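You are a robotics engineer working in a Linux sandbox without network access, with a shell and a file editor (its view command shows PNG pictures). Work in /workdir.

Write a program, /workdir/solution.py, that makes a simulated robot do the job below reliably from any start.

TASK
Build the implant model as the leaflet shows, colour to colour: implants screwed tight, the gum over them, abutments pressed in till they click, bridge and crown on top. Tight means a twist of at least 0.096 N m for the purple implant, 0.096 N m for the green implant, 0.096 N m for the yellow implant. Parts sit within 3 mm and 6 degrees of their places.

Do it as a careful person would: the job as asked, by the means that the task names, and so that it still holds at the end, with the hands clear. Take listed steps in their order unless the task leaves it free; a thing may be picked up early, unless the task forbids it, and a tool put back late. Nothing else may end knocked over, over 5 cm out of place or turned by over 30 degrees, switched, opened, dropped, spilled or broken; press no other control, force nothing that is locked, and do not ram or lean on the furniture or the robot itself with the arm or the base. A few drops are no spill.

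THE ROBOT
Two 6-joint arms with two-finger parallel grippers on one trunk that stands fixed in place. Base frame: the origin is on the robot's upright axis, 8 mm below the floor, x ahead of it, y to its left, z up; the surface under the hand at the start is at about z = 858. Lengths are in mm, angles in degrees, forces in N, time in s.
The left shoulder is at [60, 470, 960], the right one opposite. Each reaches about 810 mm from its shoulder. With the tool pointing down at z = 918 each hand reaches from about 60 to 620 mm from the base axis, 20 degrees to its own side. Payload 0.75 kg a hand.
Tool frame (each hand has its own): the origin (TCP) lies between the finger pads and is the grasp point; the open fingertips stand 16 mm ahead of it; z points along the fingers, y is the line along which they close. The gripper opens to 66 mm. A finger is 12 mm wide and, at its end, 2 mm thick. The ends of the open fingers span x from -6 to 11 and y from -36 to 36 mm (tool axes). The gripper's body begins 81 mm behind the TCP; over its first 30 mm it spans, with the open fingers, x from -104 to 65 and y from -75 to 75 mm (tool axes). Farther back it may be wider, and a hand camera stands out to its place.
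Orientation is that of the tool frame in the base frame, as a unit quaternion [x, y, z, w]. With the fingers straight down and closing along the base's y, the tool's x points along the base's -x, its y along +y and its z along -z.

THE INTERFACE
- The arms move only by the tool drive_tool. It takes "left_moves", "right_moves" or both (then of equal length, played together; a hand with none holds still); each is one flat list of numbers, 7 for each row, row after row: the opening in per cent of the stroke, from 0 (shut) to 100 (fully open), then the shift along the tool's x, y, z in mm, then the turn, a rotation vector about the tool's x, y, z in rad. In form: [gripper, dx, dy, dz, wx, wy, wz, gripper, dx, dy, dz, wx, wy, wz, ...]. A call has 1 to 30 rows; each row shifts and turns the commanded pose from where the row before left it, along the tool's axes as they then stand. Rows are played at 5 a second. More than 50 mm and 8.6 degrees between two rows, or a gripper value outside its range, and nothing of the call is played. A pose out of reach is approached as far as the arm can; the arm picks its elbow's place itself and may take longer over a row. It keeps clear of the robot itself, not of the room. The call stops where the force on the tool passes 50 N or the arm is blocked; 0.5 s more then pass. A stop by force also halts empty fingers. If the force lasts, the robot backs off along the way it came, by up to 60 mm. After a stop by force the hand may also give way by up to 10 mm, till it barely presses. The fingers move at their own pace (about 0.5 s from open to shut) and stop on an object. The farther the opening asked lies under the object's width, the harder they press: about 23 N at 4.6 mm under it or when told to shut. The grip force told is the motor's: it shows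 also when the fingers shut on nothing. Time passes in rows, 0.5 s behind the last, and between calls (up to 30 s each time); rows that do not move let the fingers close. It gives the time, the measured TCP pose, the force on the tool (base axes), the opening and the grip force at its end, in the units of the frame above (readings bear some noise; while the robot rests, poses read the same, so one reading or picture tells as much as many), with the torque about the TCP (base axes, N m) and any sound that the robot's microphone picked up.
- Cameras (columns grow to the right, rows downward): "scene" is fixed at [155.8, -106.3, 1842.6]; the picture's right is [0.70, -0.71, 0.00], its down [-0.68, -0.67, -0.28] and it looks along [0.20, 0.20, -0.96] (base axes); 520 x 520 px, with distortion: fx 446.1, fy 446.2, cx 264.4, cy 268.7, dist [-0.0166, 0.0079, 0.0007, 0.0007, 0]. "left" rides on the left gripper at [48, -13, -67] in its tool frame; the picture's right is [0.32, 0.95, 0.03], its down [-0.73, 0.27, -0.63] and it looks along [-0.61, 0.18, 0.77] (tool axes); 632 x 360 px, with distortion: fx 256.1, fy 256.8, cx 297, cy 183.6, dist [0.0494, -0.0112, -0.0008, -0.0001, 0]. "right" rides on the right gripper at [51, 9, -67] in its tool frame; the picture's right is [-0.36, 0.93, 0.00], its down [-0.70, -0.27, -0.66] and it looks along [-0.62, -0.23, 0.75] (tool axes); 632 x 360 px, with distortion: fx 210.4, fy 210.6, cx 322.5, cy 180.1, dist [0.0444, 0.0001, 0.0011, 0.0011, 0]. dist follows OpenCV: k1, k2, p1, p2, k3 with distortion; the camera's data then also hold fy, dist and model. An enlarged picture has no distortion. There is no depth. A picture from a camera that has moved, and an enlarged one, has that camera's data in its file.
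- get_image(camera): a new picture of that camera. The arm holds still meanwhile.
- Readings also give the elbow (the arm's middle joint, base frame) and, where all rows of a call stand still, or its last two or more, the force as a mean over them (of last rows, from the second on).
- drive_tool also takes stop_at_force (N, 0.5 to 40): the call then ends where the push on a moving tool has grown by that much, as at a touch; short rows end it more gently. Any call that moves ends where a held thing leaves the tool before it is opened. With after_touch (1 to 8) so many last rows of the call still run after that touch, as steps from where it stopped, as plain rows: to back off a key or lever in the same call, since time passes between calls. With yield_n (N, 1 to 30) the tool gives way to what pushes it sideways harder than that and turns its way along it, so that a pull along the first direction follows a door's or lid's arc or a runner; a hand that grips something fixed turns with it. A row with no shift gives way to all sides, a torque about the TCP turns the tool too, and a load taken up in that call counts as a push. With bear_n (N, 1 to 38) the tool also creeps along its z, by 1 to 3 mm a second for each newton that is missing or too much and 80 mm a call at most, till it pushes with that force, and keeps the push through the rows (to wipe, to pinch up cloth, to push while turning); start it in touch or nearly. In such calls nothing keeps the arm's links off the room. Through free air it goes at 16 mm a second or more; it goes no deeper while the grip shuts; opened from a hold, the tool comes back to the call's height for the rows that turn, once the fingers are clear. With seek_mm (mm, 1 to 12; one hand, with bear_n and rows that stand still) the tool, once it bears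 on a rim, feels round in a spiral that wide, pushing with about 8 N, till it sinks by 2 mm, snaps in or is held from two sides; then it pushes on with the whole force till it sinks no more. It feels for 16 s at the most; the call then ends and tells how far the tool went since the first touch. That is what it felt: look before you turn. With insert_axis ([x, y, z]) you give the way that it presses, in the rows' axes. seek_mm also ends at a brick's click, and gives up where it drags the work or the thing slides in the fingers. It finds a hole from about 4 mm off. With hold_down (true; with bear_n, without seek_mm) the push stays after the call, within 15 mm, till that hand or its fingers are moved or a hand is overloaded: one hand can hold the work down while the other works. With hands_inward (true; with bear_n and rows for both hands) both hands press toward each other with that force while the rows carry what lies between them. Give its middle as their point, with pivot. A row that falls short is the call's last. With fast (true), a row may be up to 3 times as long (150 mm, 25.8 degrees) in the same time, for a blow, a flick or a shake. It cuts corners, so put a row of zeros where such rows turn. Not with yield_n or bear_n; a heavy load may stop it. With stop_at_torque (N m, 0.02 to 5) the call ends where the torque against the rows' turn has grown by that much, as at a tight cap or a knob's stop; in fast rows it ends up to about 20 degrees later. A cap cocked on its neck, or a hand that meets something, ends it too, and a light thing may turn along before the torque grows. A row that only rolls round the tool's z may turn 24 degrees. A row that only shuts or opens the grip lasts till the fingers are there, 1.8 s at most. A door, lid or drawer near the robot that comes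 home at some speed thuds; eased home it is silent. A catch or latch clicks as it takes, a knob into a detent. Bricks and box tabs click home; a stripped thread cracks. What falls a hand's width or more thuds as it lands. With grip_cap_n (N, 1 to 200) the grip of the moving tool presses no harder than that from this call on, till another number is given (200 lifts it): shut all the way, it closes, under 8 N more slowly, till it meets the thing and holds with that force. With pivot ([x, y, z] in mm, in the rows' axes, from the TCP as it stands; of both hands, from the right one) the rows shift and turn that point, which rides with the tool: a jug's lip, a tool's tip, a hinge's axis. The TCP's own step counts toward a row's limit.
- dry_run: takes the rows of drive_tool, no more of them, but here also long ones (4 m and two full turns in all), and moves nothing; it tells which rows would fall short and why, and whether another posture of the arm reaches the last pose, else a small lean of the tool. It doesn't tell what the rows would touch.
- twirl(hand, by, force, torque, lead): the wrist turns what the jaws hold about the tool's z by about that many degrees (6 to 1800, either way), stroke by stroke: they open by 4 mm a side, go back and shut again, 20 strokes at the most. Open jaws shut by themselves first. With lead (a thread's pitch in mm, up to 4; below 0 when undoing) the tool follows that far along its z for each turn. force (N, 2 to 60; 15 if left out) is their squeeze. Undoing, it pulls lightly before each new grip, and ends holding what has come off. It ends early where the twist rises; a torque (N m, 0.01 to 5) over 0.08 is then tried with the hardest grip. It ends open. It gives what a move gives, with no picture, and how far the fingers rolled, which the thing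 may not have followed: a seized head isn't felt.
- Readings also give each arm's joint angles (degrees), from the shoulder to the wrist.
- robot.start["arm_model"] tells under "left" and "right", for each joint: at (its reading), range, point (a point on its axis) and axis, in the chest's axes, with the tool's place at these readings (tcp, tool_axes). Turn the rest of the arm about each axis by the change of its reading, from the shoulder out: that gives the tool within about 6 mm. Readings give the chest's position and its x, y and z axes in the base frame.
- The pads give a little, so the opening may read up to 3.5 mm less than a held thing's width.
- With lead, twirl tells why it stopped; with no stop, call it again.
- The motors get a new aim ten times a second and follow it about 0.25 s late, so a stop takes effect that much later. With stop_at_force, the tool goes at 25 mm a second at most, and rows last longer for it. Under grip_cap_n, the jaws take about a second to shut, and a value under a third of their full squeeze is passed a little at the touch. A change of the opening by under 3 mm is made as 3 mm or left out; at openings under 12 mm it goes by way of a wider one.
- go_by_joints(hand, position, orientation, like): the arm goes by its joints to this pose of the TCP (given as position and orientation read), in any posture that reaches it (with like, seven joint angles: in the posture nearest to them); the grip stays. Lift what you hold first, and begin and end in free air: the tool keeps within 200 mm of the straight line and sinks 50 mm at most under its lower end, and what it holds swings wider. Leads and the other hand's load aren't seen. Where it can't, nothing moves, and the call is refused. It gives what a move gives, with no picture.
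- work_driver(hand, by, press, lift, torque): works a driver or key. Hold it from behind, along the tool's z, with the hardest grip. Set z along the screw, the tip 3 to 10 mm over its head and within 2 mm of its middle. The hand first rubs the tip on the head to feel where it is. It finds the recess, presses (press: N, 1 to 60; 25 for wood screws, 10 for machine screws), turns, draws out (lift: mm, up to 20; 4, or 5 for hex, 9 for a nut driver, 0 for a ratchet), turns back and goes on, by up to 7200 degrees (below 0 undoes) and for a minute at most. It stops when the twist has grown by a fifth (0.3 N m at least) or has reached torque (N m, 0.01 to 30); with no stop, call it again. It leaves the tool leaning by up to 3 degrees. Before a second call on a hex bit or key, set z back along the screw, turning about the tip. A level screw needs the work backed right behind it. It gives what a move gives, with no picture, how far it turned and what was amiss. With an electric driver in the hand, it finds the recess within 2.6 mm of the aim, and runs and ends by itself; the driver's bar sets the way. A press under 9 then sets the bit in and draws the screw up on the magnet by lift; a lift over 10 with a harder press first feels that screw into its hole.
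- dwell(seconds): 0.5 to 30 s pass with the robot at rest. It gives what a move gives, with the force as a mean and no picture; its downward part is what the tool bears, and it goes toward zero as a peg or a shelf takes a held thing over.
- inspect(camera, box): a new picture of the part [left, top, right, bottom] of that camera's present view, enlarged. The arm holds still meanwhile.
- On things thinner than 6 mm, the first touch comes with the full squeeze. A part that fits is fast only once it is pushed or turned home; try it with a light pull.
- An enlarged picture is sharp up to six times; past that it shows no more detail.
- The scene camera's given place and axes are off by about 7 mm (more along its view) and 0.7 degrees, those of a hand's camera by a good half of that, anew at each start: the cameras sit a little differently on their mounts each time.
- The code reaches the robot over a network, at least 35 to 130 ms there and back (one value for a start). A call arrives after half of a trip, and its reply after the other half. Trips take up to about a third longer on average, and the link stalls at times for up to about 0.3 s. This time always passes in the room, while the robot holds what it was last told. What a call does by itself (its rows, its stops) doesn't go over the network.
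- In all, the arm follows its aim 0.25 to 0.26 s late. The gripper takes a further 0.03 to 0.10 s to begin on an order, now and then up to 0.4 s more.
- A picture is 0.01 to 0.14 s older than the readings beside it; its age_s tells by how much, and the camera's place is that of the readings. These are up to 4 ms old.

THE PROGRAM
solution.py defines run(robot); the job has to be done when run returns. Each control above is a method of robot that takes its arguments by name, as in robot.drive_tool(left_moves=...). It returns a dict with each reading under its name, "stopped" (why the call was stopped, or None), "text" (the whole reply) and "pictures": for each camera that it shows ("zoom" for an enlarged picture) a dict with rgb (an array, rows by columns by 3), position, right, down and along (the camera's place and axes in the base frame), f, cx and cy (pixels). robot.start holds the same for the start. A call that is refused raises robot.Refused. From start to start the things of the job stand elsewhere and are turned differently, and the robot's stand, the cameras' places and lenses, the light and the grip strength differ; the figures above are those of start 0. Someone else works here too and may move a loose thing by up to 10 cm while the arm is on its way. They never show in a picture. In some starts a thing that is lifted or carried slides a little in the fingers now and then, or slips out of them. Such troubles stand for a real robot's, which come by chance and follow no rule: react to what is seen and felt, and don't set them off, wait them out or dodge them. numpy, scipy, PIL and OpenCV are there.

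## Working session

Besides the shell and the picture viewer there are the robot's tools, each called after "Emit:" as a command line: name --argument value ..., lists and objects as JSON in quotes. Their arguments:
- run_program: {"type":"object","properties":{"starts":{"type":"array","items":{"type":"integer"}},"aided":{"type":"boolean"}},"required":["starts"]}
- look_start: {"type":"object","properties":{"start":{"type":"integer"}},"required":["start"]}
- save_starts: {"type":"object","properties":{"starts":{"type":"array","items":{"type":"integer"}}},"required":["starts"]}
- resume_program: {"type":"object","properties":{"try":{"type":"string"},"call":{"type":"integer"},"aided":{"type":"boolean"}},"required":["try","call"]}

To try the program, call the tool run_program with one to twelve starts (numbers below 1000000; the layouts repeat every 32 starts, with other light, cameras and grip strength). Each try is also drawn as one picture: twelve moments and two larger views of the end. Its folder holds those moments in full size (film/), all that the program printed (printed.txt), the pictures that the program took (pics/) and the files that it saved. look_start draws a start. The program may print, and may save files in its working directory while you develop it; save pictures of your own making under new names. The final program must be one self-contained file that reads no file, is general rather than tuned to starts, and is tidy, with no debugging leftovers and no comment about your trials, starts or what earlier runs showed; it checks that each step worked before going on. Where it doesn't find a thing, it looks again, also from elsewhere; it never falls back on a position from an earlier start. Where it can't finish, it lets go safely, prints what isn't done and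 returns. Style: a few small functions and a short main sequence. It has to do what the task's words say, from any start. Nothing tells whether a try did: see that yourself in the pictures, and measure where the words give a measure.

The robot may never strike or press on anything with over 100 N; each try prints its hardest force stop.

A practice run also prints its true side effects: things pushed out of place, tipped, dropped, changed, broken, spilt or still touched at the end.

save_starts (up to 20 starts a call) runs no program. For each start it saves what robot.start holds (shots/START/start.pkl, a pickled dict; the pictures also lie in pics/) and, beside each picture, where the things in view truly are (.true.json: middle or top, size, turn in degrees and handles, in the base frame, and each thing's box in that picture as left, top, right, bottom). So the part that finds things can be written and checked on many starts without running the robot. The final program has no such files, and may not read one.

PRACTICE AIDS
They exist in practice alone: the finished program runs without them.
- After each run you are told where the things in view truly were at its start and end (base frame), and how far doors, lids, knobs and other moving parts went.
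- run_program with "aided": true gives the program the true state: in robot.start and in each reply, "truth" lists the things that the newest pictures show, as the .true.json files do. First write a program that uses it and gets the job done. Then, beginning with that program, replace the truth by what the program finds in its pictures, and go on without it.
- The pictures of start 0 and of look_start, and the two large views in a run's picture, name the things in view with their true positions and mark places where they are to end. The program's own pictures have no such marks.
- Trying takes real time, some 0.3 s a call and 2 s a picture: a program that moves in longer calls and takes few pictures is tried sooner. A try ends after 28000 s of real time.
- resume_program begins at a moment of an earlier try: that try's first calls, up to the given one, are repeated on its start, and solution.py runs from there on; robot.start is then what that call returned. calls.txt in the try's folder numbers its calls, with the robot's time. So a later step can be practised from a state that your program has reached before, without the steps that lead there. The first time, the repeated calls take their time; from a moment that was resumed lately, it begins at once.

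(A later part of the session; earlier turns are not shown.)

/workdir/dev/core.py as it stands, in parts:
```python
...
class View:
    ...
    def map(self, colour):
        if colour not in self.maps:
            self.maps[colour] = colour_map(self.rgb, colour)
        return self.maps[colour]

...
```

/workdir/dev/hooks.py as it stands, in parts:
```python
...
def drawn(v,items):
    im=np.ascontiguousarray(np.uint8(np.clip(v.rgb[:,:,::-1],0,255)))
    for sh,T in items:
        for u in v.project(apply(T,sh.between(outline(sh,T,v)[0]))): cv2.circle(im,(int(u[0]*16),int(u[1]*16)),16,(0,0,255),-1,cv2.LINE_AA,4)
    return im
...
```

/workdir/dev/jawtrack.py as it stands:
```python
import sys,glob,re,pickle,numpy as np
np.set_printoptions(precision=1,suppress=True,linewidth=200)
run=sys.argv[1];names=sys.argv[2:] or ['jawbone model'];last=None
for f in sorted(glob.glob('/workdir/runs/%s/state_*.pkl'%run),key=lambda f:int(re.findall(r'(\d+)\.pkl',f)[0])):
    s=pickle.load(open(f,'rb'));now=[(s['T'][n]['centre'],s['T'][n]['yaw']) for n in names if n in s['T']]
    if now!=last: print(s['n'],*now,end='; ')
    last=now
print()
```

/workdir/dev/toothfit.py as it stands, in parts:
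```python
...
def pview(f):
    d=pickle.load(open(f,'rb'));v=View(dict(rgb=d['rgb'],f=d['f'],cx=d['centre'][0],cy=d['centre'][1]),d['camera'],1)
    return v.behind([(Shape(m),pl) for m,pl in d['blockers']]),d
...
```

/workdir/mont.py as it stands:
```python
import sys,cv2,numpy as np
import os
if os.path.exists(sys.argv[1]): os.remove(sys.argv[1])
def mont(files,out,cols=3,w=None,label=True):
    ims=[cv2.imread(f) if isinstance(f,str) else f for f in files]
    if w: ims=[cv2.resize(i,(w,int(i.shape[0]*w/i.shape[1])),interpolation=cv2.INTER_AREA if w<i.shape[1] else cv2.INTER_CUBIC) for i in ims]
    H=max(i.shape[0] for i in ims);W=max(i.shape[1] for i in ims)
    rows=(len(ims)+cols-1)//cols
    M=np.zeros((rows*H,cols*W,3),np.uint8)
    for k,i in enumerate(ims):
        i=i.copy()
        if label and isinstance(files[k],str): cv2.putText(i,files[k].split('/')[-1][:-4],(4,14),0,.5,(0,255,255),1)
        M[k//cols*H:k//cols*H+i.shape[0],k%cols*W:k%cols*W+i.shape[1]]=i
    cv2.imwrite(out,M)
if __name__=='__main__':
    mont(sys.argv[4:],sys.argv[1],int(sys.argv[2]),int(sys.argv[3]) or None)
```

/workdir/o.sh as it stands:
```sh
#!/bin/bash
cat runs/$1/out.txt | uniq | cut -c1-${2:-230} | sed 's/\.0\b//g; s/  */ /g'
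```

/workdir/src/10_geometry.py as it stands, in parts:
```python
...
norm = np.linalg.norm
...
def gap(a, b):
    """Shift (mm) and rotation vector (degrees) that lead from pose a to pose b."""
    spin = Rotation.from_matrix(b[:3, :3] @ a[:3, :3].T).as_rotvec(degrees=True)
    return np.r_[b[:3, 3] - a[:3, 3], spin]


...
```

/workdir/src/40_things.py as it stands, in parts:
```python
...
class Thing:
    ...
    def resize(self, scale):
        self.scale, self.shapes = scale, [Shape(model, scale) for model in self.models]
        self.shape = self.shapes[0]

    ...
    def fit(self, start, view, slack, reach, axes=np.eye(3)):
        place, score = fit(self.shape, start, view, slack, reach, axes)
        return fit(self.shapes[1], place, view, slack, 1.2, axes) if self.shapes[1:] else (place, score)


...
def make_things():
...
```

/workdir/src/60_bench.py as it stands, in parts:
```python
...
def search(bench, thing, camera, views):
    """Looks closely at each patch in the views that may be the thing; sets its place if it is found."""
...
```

View /workdir/tmp/m.png

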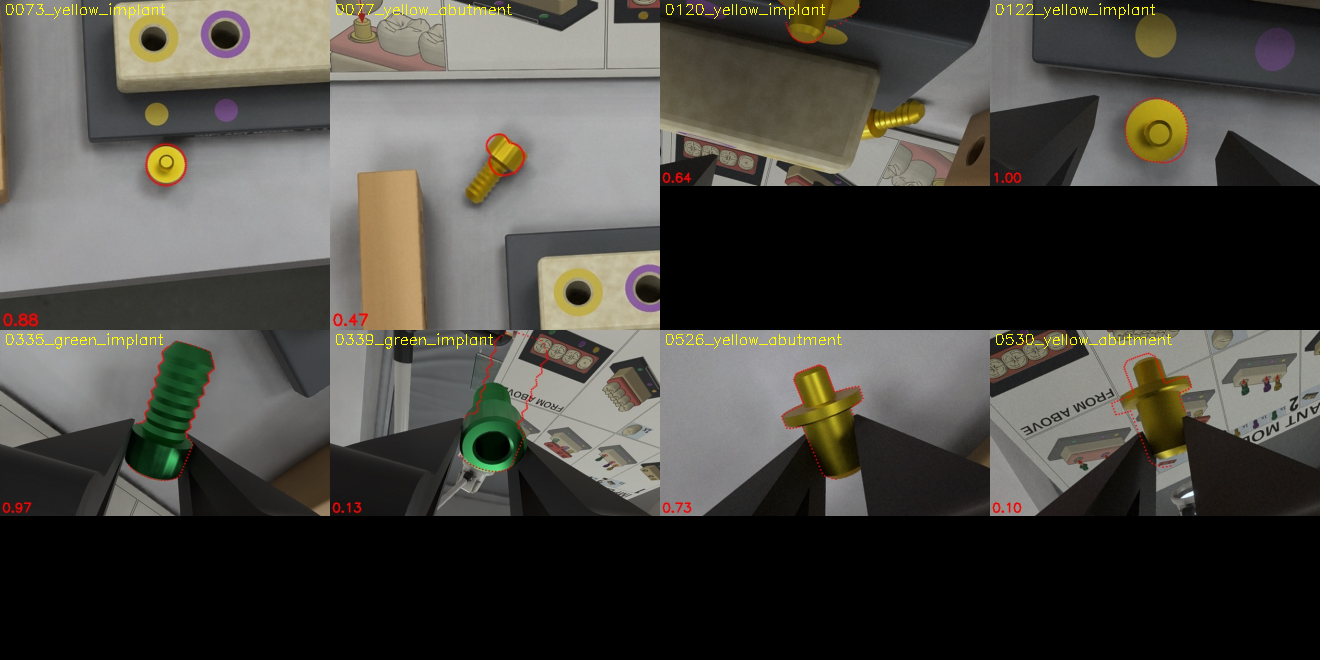

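```bash
cd /workdir; awk '$1>=333 && $1<=340' runs/031_start42/moves.txt | tr -s ' '; awk '$1>=524 && $1<=531' runs/031_start38/moves.txt | tr -s ' '; cd dev; python - <<'EOF'
from toothfit import *
T=make_things();ims=[]
for f in ('031_start38/fits/0526_abutment.pkl','031_start38/fits/0530_abutment.pkl'):
    v,d=pview('/workdir/runs/'+f);t=T[d['name']];t.resize(d['scale'])
    ims+=[drawn(v,[(t.shape,d['start'])]),cv2.cvtColor(np.uint8(255*v.map('yellow')),cv2.COLOR_GRAY2BGR)]
    print(d['axes'].T@gap(d['start'],d['result'][0])[:3],d['axes'].T@gap(d['start'],d['result'][0])[3:],v.f,v.centre)
    for sl in ([2,.5,2,1.5,6,1.5],[3,2,3,6,15,6]):
      for reach in (4,8):
        r=t.fit(d['start'],v,sl,reach,d['axes']);print(sl,reach,round(r[1],2),d['axes'].T@gap(d['start'],r[0])[:3],d['axes'].T@gap(d['start'],r[0])[3:])
cv2.imwrite('/workdir/tmp/m.png',cv2.resize(np.vstack([np.hstack(ims[:2]),np.hstack(ims[2:])]),None,fx=.7,fy=.7))
EOF
```

```text
333 play grip l [472.1, 90.2, 872.0] [42.2 48.3 50.1 1.3 81.7 69. ] 21.5 F [15.9, -14.3, 4.3] [0.04, 0.11, 0.03]
334 play follow l [470.5, 90.7, 910.2] [42.3 47. 45.2 1.3 88.1 69. ] 21.5 F [-1.3, 1.8, -6.7] [-0.21, -0.16, -0.01]
336 play follow l [326.0, 60.4, 1002.9] [ 68.2 24.2 71.7 -28.5 83.8 -51. ] 21.8 F [6.7, -16.8, 1.5] [-0.11, 0.13, 0.02]
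338 play follow l [356.1, -18.2, 971.9] [ 78.8 42.4 74.9 -85. 79.8 118. ] 21.8 F [-1.6, 8.2, 2.0] [-0.01, 0.19, -0.05]
340 play follow l [356.3, -17.7, 948.7] [ 78.8 45.1 75. -85.3 80.1 118.4] 21.8 F [-0.7, 10.0, 3.9] [-0.08, 0.25, -0.21]
524 play grip r [420.8, -347.4, 859.5] [ 27.7 28.7 93.3 -17.5 81.3 -30.1] 12.2 F [12.0, 6.9, 3.3] [-0.16, 0.04, 0.0]
525 play follow r [421.2, -346.7, 902.1] [ 27.7 24.9 90.6 -17.1 87.4 -31.7] 12.2 F [-1.1, 0.6, -6.9] [0.07, -0.27, 0.07]
527 play follow r [423.9, -55.1, 971.8] [ 64.3 24.1 106.7 -109.2 51.7 131.1] 12.2 F [0.5, 2.4, 3.8] [0.04, -0.07, -0.24]
529 play follow r [427.5, -55.4, 974.4] [ 64. 24.2 106. -108.8 51.6 130.5] 12.2 F [-3.2, -4.8, -3.3] [-0.02, -0.16, -0.07]
531 play follow r [428.0, -54.4, 948.2] [ 64. 27.1 105.6 -108.4 51.5 130.1] 12.2 F [-3.8, -9.8, 3.8] [-0.06, 0.23, 0.19]
[-0.   0.4  0.5] [-0.2 -1.2  0.6] 620.7 [365.  221.1]
[2, 0.5, 2, 1.5, 6, 1.5] 4 0.72 [-0.   0.4  0.5] [-0.2 -1.2  0.6]
[2, 0.5, 2, 1.5, 6, 1.5] 8 0.72 [-0.   0.4  0.5] [-0.1 -1.2  0.5]
[3, 2, 3, 6, 15, 6] 4 0.74 [0.1 0.6 0.2] [-0.2 -1.4  1.1]
[3, 2, 3, 6, 15, 6] 8 0.74 [0.2 0.6 0. ] [ 0.1 -1.2  0.4]
[2.3 0.7 3.4] [-0.  -2.9  0.2] 620.7 [365. 224.]
[2, 0.5, 2, 1.5, 6, 1.5] 4 0.1 [2.3 0.7 3.4] [-0.  -2.9  0.2]
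[2, 0.5, 2, 1.5, 6, 1.5] 8 0.22 [2.  1.5 4.8] [-0.4 -1.3  1.3]
[3, 2, 3, 6, 15, 6] 4 0.3 [2.6 2.4 3.8] [-1.1  1.7  2.5]
[3, 2, 3, 6, 15, 6] 8 0.61 [1.1 1.5 7.6] [1.7 2.8 4. ]
```

View /workdir/tmp/m.png

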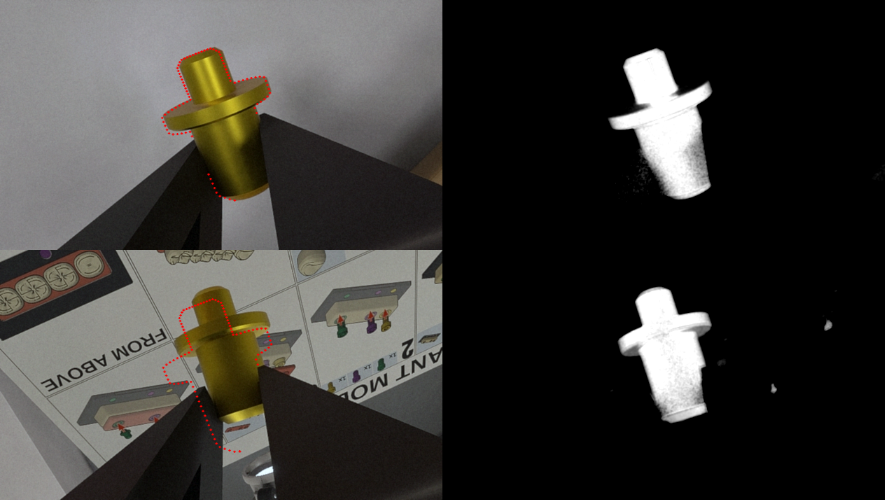

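```bash
cd /workdir; ls runs/031_start32/fits | grep -E "^00[5-9].*(stand|bridge|purple_imp)|^070.*bridge|^114.*crown" | tr '\n' ' '; ls runs/031_start45/fits | grep -E "^00[5-9].*(stand)" | tr '\n' ' '; python dev/jawtrack.py 031_start45 'implant stand' | cut -c1-400; ./o.sh 031_start45 140 | grep "= .*stand" | head -3;  ./o.sh 031_start32 140 | grep "= .*\(stand\|bridge\)" | head -3; f=runs/031_start32/fits; python mont.py tmp/m.png 5 300 $(ls $f/00[56]*stand.jpg $f/00[5-7]*bridge.jpg $f/070*bridge.jpg runs/031_start45/fits/00[56]*stand.jpg)
```

```text
0068_tall_stand.jpg 0075_bridge.jpg 0078_purple_implant.jpg 0079_purple_implant.jpg 0701_bridge.jpg 1146_crown.jpg 0067_tall_stand.jpg 0068_low_stand.jpg 0087_low_stand.jpg 104 ([493.0, 157.0, 877.0], -156.0); 276 ([494.0, 157.0, 877.0], -104.0); 526 ([433.0, 240.0, 877.0], -6.0); 645 ([433.0, 239.0, 877.0], -6.0); 888 ([422.0, 235.0, 877.0], 10.0); 923 ([419.0, 232.0, 877.0], 15.0); 995 ([433.0, 228.0, 877.0], 14.0); 1038 ([455.0, 226.0, 877.0], -50.0); 
 = tall stand [ 451.2 -153.5 878.2] t91.1/-93 h-3.3 | err [ -39. -328.5 0.3] true [493, 157, 877] 90 -156
 = low stand None | err None true [453, -177, 864] 0 -94
 = bridge [457.9 293.4 858.7] t0.2/15 h167.3 | err [ 0.1 -0.4 0.9] true [458, 294, 873] 0 167
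 = tall stand [ 412.9 -117.6 881.1] t90.4/-102 h-11.7 | err [ -67.3 -329.8 1. ] true [477, 196, 880] 90 64
 = low stand None | err None true [409, -140, 867] 180 -101
```

View /workdir/tmp/m.png

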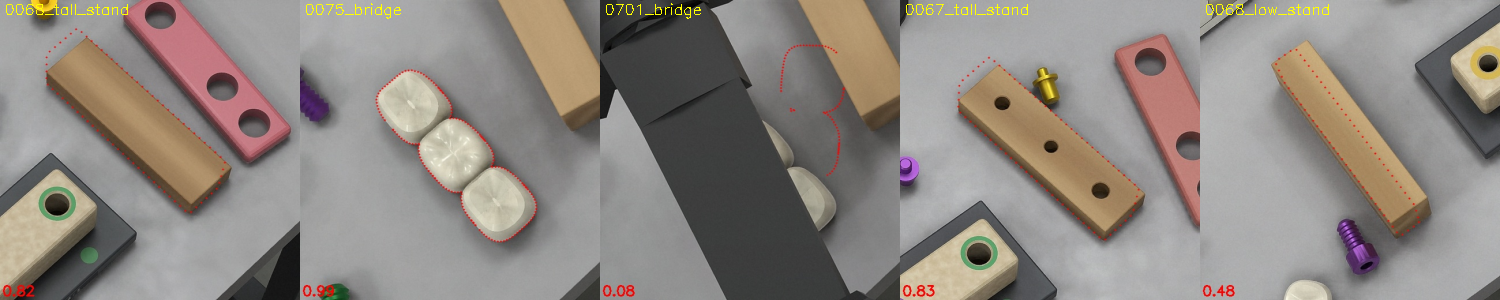

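```bash
cd /workdir; awk '$1>=661 && $1<=671' runs/031_start38/moves.txt | tr -s ' ' | cut -c1-150; ./o.sh 031_start38 190 | grep -E "^ *\[(660|75[0-9]|7[6-9][0-9]|8[0-2][0-9]|9[2-5][0-9])\] plan|= bridge" | tr -s ' '| cut -c1-170 | head -24; echo;  ./o.sh 031_start3 190 | grep -E "\] plan|= yellow abut" | sed -n '/\[6[3-9][0-9]\]/,$p' | tr -s ' '| cut -c1-140| head -16
```

```text
661 play follow r [315.3, -264.8, 882.1] [ 41.7 -4.9 135.1 -9.2 31.3 140.8] 22.4 F [1.0, 1.4, 5.4] [-0.17, 0.21, -0.06]
662 play nudge r [316.1, -263.9, 882.3] [ 41.7 -4.9 135.1 -9.4 30.9 141.2] 22.4 F [4.8, 4.0, 0.0] [-0.21, 0.13, -0.01]
663 play follow r [318.8, -264.5, 862.3] [ 41.1 -1.5 136.2 -10. 26.6 141.3] 21.4 F [-12.0, -3.3, 29.4] [-0.38, 0.8, 0.13]
664 play nudge r [319.0, -264.5, 862.4] [ 41.1 -1.5 136.2 -10.1 26.4 141.3] 21.8 F [-13.2, -7.7, 29.7] [-0.45, 0.97, -0.07]
665 play nudge r [319.1, -264.4, 862.4] [ 41.1 -1.5 136.3 -10.1 26.3 141.2] 21.8 F [-15.5, -8.6, 34.1] [-0.49, 1.05, 0.0]
666 play nudge r [319.2, -264.4, 862.4] [ 41.1 -1.5 136.3 -10.2 26.2 141.2] 21.8 F [-18.0, -9.8, 36.1] [-0.54, 1.18, 0.03]
667 play nudge r [319.3, -264.4, 862.4] [ 41.1 -1.5 136.3 -10.2 26.2 141.2] 22.1 F [-21.5, -13.1, 38.7] [-0.57, 1.16, 0.05]
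668 play nudge r [319.3, -264.4, 862.4] [ 41.1 -1.5 136.3 -10.2 26.2 141.2] 22.1 F [-21.6, -13.3, 38.9] [-0.56, 1.17, 0.03]
669 play grip r [320.0, -262.4, 862.5] [ 41.2 -1.5 136.5 -10.1 25.4 141.2] 18.4 F [4.5, 3.4, -0.4] [0.04, -0.12, -0.02]
670 play grip r [321.4, -261.6, 863.3] [ 41.3 -1.5 136.4 -10.7 25.1 141.9] 19.7 F [0.1, 1.3, 2.4] [-0.13, 0.19, -0.11]
671 play grip r [321.5, -261.5, 863.3] [ 41.3 -1.5 136.4 -10.7 25.1 141.9] 19.7 F [0.7, 0.6, 2.2] [-0.15, 0.17, -0.12]
 = bridge [475.3 248.4 845.9] t0.8/-10 h54.3 | err [-4.2 -0.8 0.5] true [486, 244, 859] 0 -126
 [660] plan [ 323.8 -239. 856.6] t101.8/-97 h95.4 (<-5.7 right [ 318. -265. 860.] t19 o21 w14> <-0.1 right [ 539. -188. 862.] t13 o28 w14>) stage 3.1s
 = bridge [475.3 248.4 845.9] t0.8/-10 h54.3 | err [-3.8 -0.5 -6.9] true [486, 244, 859] 0 -126
 = bridge [426.6 145. 873.6] t122.9/-150 h-59.5 | err [-2.5 0.6 -6.2] true [424, 134, 861] 124 -60
 [751] plan [426.6 145. 873.6] t122.9/-150 h-59.5 (<-4.1 left [408. 142. 872.] t38 o44 w30> <-3 left [453. 141. 874.] t30 o44 w30>) stage 5.7s
 [753] plan [427.4 145.3 871.4] t123.9/-149 h-59.6 (<-2.3 left [409. 140. 870.] t35 o44 w30> <-2.5 left [453. 143. 875.] t24 o44 w30>) stage 5.0s
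 = bridge [445.7 147.6 873.5] t122/11 h101.3 | err [-4.4 0.6 -6. ] true [470, 146, 861] 124 101
 [774] plan [445.7 147.6 873.5] t122/11 h101.3 (<-4 left [464. 152. 874.] t37 o44 w30> <-3.1 left [451. 148. 876.] t31 o44 w30>) stage 3.1s
 [776] plan [448.4 148.1 870.7] t123.9/11 h101.6 (<-3.4 left [467. 150. 871.] t36 o44 w30> <-3.2 left [444. 136. 876.] t24 o44 w30>) stage 2.8s
 = bridge [442. 129.5 869.2] t107.5/105 h-165.1 | err [-2.5 0.7 -6.7] true [447, 140, 861] 108 -166
 [798] plan [442. 129.5 869.2] t107.5/105 h-165.1 (<-1.9 left [441. 148. 874.] t17 o44 w30> <-4.3 left [450. 144. 876.] t39 o44 w30>) stage 12.6s
 [800] plan [443.3 130.8 866.9] t106.9/105 h-165.2 (<0.1 left [442. 149. 872.] t17 o44 w30> <-4.4 left [450. 144. 876.] t39 o44 w30>) stage 13.1s
 = bridge [440.6 144.8 864.9] t92.7/11 h101.4 | err [-3.2 0.4 -6.8] true [466, 144, 861] 93 101
 [821] plan [520.2 113. 845.5] t0.4/-12 h101.6 (<-5.2 left [522. 119. 865.] t30 o49 w37> <-1.4 left [562. 107. 865.] t30 o51 w37>) stage 3.2s
 [823] plan [522. 113.5 844.7] t0.4/-18 h97.7 (<-0.6 left [524. 119. 865.] t20 o49 w37> <-0.4 left [557. 102. 866.] t20 o51 w37>) stage 2.4s
 = bridge [440.6 144.8 864.9] t92.7/11 h101.4 | err [-3.2 0.4 -6.8] true [466, 144, 861] 93 101
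 = bridge [455.6 153.4 865. ] t92.8/-70 h20.4 | err [-3.2 0.8 -6.8] true [471, 134, 861] 93 20
 = bridge [480.5 104.7 878.3] t179.3/172 h11.9 | err [-2.2 1.2 -6.8] true [489, 100, 859] 180 11
 = bridge [480.5 104.7 878.3] t179.3/172 h11.9 | err [-2.2 1.2 -6.8] true [489, 100, 859] 180 11
 = bridge [480.5 104.7 878.3] t179.3/172 h11.9 | err [-2.2 1.2 -6.8] true [489, 100, 859] 180 11
 [927] plan [480.5 104.7 878.3] t179.3/172 h11.9 (None None) stage 16.5s
 [927] plan [480.5 104.7 878.3] t179.3/172 h11.9 (None None) stage 20.1s
 [929] plan [481.1 104.8 881.9] t179.4/159 h11.3 (None None) stage 16.2s
 = bridge [481.1 104.8 881.9] t179.4/159 h11.3 | err [-1.5 1.3 -3.2] true [489, 100, 859] 180 11

 [634] plan [459.4 -72.4 868.1] t102.7/79 h-113.1 (<-12.2 left [464. -49. 874.] t35 o20 w13> <-4.4 left [390. 219. 874.] t35 o27 w13>) stage
 [634] plan [459.4 -72.4 868.1] t102.7/79 h-113.1 (<-12.2 left [464. -49. 874.] t35 o20 w13> <-4.4 left [390. 219. 874.] t35 o27 w13>) stage
 [636] plan [460.1 -74.4 869. ] t104.4/79 h-111.6 (<-9.7 left [465. -51. 875.] t37 o20 w13> <-4.4 left [390. 219. 874.] t35 o27 w13>) stage 
 = yellow abutment [459. -71.2 868.1] t103/77 h-94 | err [ 1.8 3.6 -0.5] true [455, -65, 864] 104 -55
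 [679] plan [459. -71.2 868.1] t103/77 h-94 (<-13 left [466. -42. 870.] t35 o27 w13> <-1.4 left [365. 212. 870.] t36 o27 w13>) stage 5.1s
 [679] plan [459. -71.2 868.1] t103/77 h-94 (<-13 left [466. -42. 870.] t35 o27 w13> <-1.4 left [365. 212. 870.] t36 o27 w13>) stage 6.6s
 [681] plan [457.8 -72.7 867.6] t103.6/76 h-85.1 (<-39.8 left [465. -58. 875.] t51 o33 w21> <-8.8 left [383. 216. 875.] t51 o35 w21>) stage 
 [683] plan [459.1 -74. 868.8] t106.3/76 h-83.9 (<-18.6 left [457. -57. 875.] t22 o42 w28> <-9.4 left [382. 219. 877.] t13 o42 w28>) stage 1
 [685] plan [458.3 -74.5 867.7] t104.1/76 h-81.9 (<-38.8 left [465. -60. 875.] t52 o33 w21> <-8.8 left [383. 216. 875.] t51 o35 w21>) stage 
 [687] plan [459. -74.1 868.6] t106.6/76 h-82.8 (<-18.7 left [457. -57. 875.] t22 o42 w28> <-9.4 left [382. 219. 877.] t13 o42 w28>) stage 9
 = yellow abutment [459. -74.1 868.6] t106.6/76 h-82.8 | err [ 2. 0.4 -0.8] true [455, -65, 864] 104 -55
 [721] plan [459. -74.1 868.6] t106.6/76 h-82.8 (<-18.7 left [457. -57. 875.] t22 o42 w28> <-9.4 left [382. 219. 877.] t13 o42 w28>) stage 9
 [721] plan [459. -74.1 868.6] t106.6/76 h-82.8 (<-18.7 left [457. -57. 875.] t22 o42 w28> <-9.4 left [382. 219. 877.] t13 o42 w28>) stage 8
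 [723] plan [458.5 -74.2 867.5] t103.9/76 h-79 (<-38.3 left [465. -59. 875.] t51 o33 w21> <-8.8 left [383. 216. 875.] t51 o35 w21>) stage 9.
 [725] plan [459. -74.1 868.8] t106.4/76 h-79.9 (<-18.8 left [457. -57. 875.] t22 o42 w28> <-9.4 left [382. 219. 877.] t13 o42 w28>) stage 1
 [727] plan [458.4 -74.4 867.5] t104.2/77 h-78.8 (<-19.7 left [465. -47. 868.] t37 o27 w13> <-0.5 left [366. 212. 869.] t36 o27 w13>) stage 
```

```bash
cd /workdir; ./o.sh 031_start38 190 | sed -n '/CHAOS drop crown/,/\[927\]/p' | grep -v SNAP | tr -s ' '| cut -c1-150 | head -20; awk '($1>=850 && $1<=862)||($1>=875 && $1<=886)' runs/031_start38/moves.txt | tr -s ' ' | cut -c1-120
```

```text
 CHAOS drop crown 834 dip row 1 of 10
 = bridge [440.6 144.8 864.9] t92.7/11 h101.4 | err [-3.2 0.4 -6.8] true [466, 144, 861] 93 101
 [842] plan [440.6 144.8 864.9] t92.7/11 h101.4 (<-0.3 left [457. 145. 874.] t3 o44 w30> <-5.9 left [454. 143. 874.] t53 o44 w30>) stage 14.5s
 [844] plan [442.4 146.3 863.6] t92.6/11 h101.2 (<1.7 left [459. 146. 873.] t3 o44 w30> <-6 left [454. 143. 874.] t53 o44 w30>) stage 16.6s
 [851] grasp [ 2. -16. 10.3] t89.8/90 h0.1 32
 [851 1498s] set_down(<-6 left [454. 143. 874.] t53 o44 w30>)
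 [854] grasp [ 1.9 -15.9 10.2] t89.5/90 h0.1 32
 = bridge [455.6 153.4 865. ] t92.8/-70 h20.4 | err [-3.2 0.8 -6.8] true [471, 134, 861] 93 20
 [865] plan [455.6 153.4 865. ] t92.8/-70 h20.4 (<-0.3 left [458. 137. 874.] t3 o44 w30> <-5.9 left [454. 143. 874.] t53 o44 w30>) stage 15.5s
 [867] plan [457. 154.2 862.9] t92.8/-70 h20.3 (<1.7 left [460. 138. 872.] t3 o44 w30> <-5.9 left [454. 143. 874.] t53 o44 w30>) stage 15.3s
 [877] grasp [ 2.7 -16. 12. ] t90.3/90 h-0 32.3
 [877 1582s] set_down(<-5.9 left [454. 143. 874.] t53 o44 w30>)
 [880] grasp [ 2.6 -16. 11.6] t90.3/90 h-0.1 32.3
 = bridge [480.5 104.7 878.3] t179.3/172 h11.9 | err [-2.2 1.2 -6.8] true [489, 100, 859] 180 11
 [891] plan [480.5 104.7 878.3] t179.3/172 h11.9 (None None) stage 6.2s
 [891 1610s] plan_aside(tall stand bridge) -> (<-0.5 left [479. 37. 882.] t21 o61 w47> <-0.5 left [478. 20. 882.] t21 o55 w47>)
 [893 1621s] plan_aside(tall stand bridge) -> (<1.6 left [479. 35. 879.] t20 o61 w47> <-0.4 left [467. 13. 879.] t20 o55 w47>)
 [899] grasp [-7. -0.1 35.5] t160.7/1 h179.7 47.3
 [899 1630s] set_down(<-0.4 left [467. 13. 879.] t20 o55 w47>)
 [900] grasp [-7. -0.1 35.5] t160.7/1 h179.7 47.3
850 play follow l [464.9, 135.9, 908.4] [ 37.8 36.8 64.1 4.6 78.3 -37.2] 32.0 F [-0.9, 1.6, -9.4] [-0.22, -0.23, 0.06]
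852 play follow l [452.7, 98.8, 953.1] [29.7 21.1 99.4 70.6 42.9 97.7] 32.0 F [12.7, -7.6, -4.6] [0.01, 0.08, -0.26]
853 play follow l [471.4, 158.3, 881.9] [ 26.5 22.2 113.6 96.3 28.5 150.1] 32.0 F [-2.7, 2.1, 1.4] [-0.21, 0.05, -0.13]
855 play follow l [470.2, 158.9, 871.4] [ 26.5 23.4 113.6 96.6 28.5 150.7] 32.0 F [-7.1, 4.4, 7.3] [-0.13, 0.19, -0.03]
856 play grip l [470.6, 158.4, 871.2] [ 26.6 23.5 113.6 97.4 28.6 149.1] 43.9 F [-4.9, 2.7, 7.2] [0.14, 0.05, 0.01]
857 play follow l [465.1, 176.6, 883.3] [ 24.4 20.2 116.3 94.1 30.1 150.8] 44.2 F [9.5, -5.5, -6.1] [0.2, -0.09, 0.2]
858 play follow l [469.3, 174.5, 920.9] [ 24.4 15.8 116.2 93.9 30.1 150.4] 44.2 F [5.8, -3.1, -4.6] [0.11, -0.01, 0.01]
859 play follow l [79.5, 159.9, 1073.0] [ 83.5 -11.9 100.7 4.5 87.2 5.6] 44.2 F [1.4, 0.7, -6.7] [-0.27, 0.02, 0.05]
860 play follow l [79.7, 162.4, 1076.1] [ 84.1 -12.4 100.6 3.5 87.7 3.1] 44.2 F [0.9, -0.9, -5.2] [-0.27, 0.06, 0.05]
861 park refresh l [79.0, 163.3, 1076.6] [ 84.1 -12.5 100.6 3.6 87.9 3.1] 44.2 F [1.1, -1.6, 1.2] [0.28, 0.03, -0.01]
875 play grip l [465.4, 125.8, 873.2] [ 39.6 40.4 64.4 2. 74.6 -116. ] 32.3 F [-3.4, 4.1, -0.8] [-0.01, -0.28, 0.02]
876 play follow l [464.3, 126.7, 909.9] [ 39.6 38.5 60.7 1.9 80.5 -116. ] 32.3 F [-0.8, 1.9, -8.8] [-0.25, -0.15, 0.03]
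878 play follow l [437.0, 84.1, 951.5] [32.6 24.6 87.6 48.9 54. 25.6] 32.3 F [13.8, -8.1, -2.5] [0.14, 0.09, -0.23]
879 play follow l [471.9, 157.8, 883.9] [ 26.2 22.2 112.5 92.1 29.4 153.4] 32.3 F [-0.2, 0.6, 2.3] [0.12, -0.06, 0.04]
881 play follow l [471.5, 158.4, 873.6] [ 26.1 23.6 112.3 92. 29.7 154.1] 32.3 F [-4.7, 1.5, 7.4] [0.1, 0.2, 0.11]
882 play grip l [471.4, 158.2, 872.4] [ 26.1 23.7 112.3 92.1 29.7 153.1] 44.2 F [-1.2, 0.6, 5.7] [0.0, 0.03, -0.13]
883 play follow l [465.9, 176.0, 886.7] [ 24. 20.1 114.9 89.1 31.3 154.7] 44.2 F [10.2, -6.3, -6.4] [0.14, -0.08, 0.25]
884 play follow l [470.2, 174.2, 926.2] [ 23.9 15.6 114.9 89.2 31.3 154.4] 44.2 F [5.4, -1.7, -5.4] [0.05, -0.01, -0.05]
885 play follow l [80.9, 161.7, 1072.8] [ 83.3 -12.2 101.1 4.4 87.2 5.3] 44.2 F [0.5, 0.8, -7.3] [-0.26, 0.08, 0.06]
886 play follow l [79.8, 164.0, 1075.4] [ 84.1 -12.6 101. 3.4 87.6 3.1] 44.2 F [0.4, 0.5, -7.5] [-0.29, 0.01, 0.08]
```

```bash
cd /workdir; python - <<'EOF'
import glob,re,numpy as np
for kind in ('nudge','grip'):
    F=[];big=[]
    for f in glob.glob('runs/03[01]*/moves.txt'):
        for l in open(f):
            if ' play %s '%kind in l:
                v=eval(re.search(r'F (\[.*?\])',l)[1]);F.append(v)
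                if v[2]>17: big.append((f[7:16].strip('/m'),int(l.split()[0]),round(v[2])))
    F=np.array(F);print(kind,len(F),np.percentile(F[:,2],[1,50,90,99,99.5]),np.percentile(np.linalg.norm(F,axis=1),[50,90,99,99.9]).round());print(big[:40])
EOF
```

```text
nudge 1035 [-7.3   -0.4    7.06  21.498 22.315] [11. 21. 30. 46.]
[('1_start45', 974, 19), ('1_start45', 975, 19), ('1_start45', 976, 21), ('1_start45', 977, 22), ('1_start45', 978, 22), ('1_start45', 979, 22), ('1_start45', 980, 21), ('1_start45', 981, 21), ('1_start45', 982, 21), ('1_start45', 983, 22), ('1_start45', 984, 21), ('1_start45', 985, 22), ('1_start45', 986, 22), ('1_start38', 664, 30), ('1_start38', 665, 34), ('1_start38', 666, 36), ('1_start38', 667, 39), ('1_start38', 668, 39)]
grip 488 [-5.526   1.      5.53   11.978  13.8215] [ 9. 19. 25. 35.]
[('1_start45', 753, 17), ('1_start45', 988, 35)]
```

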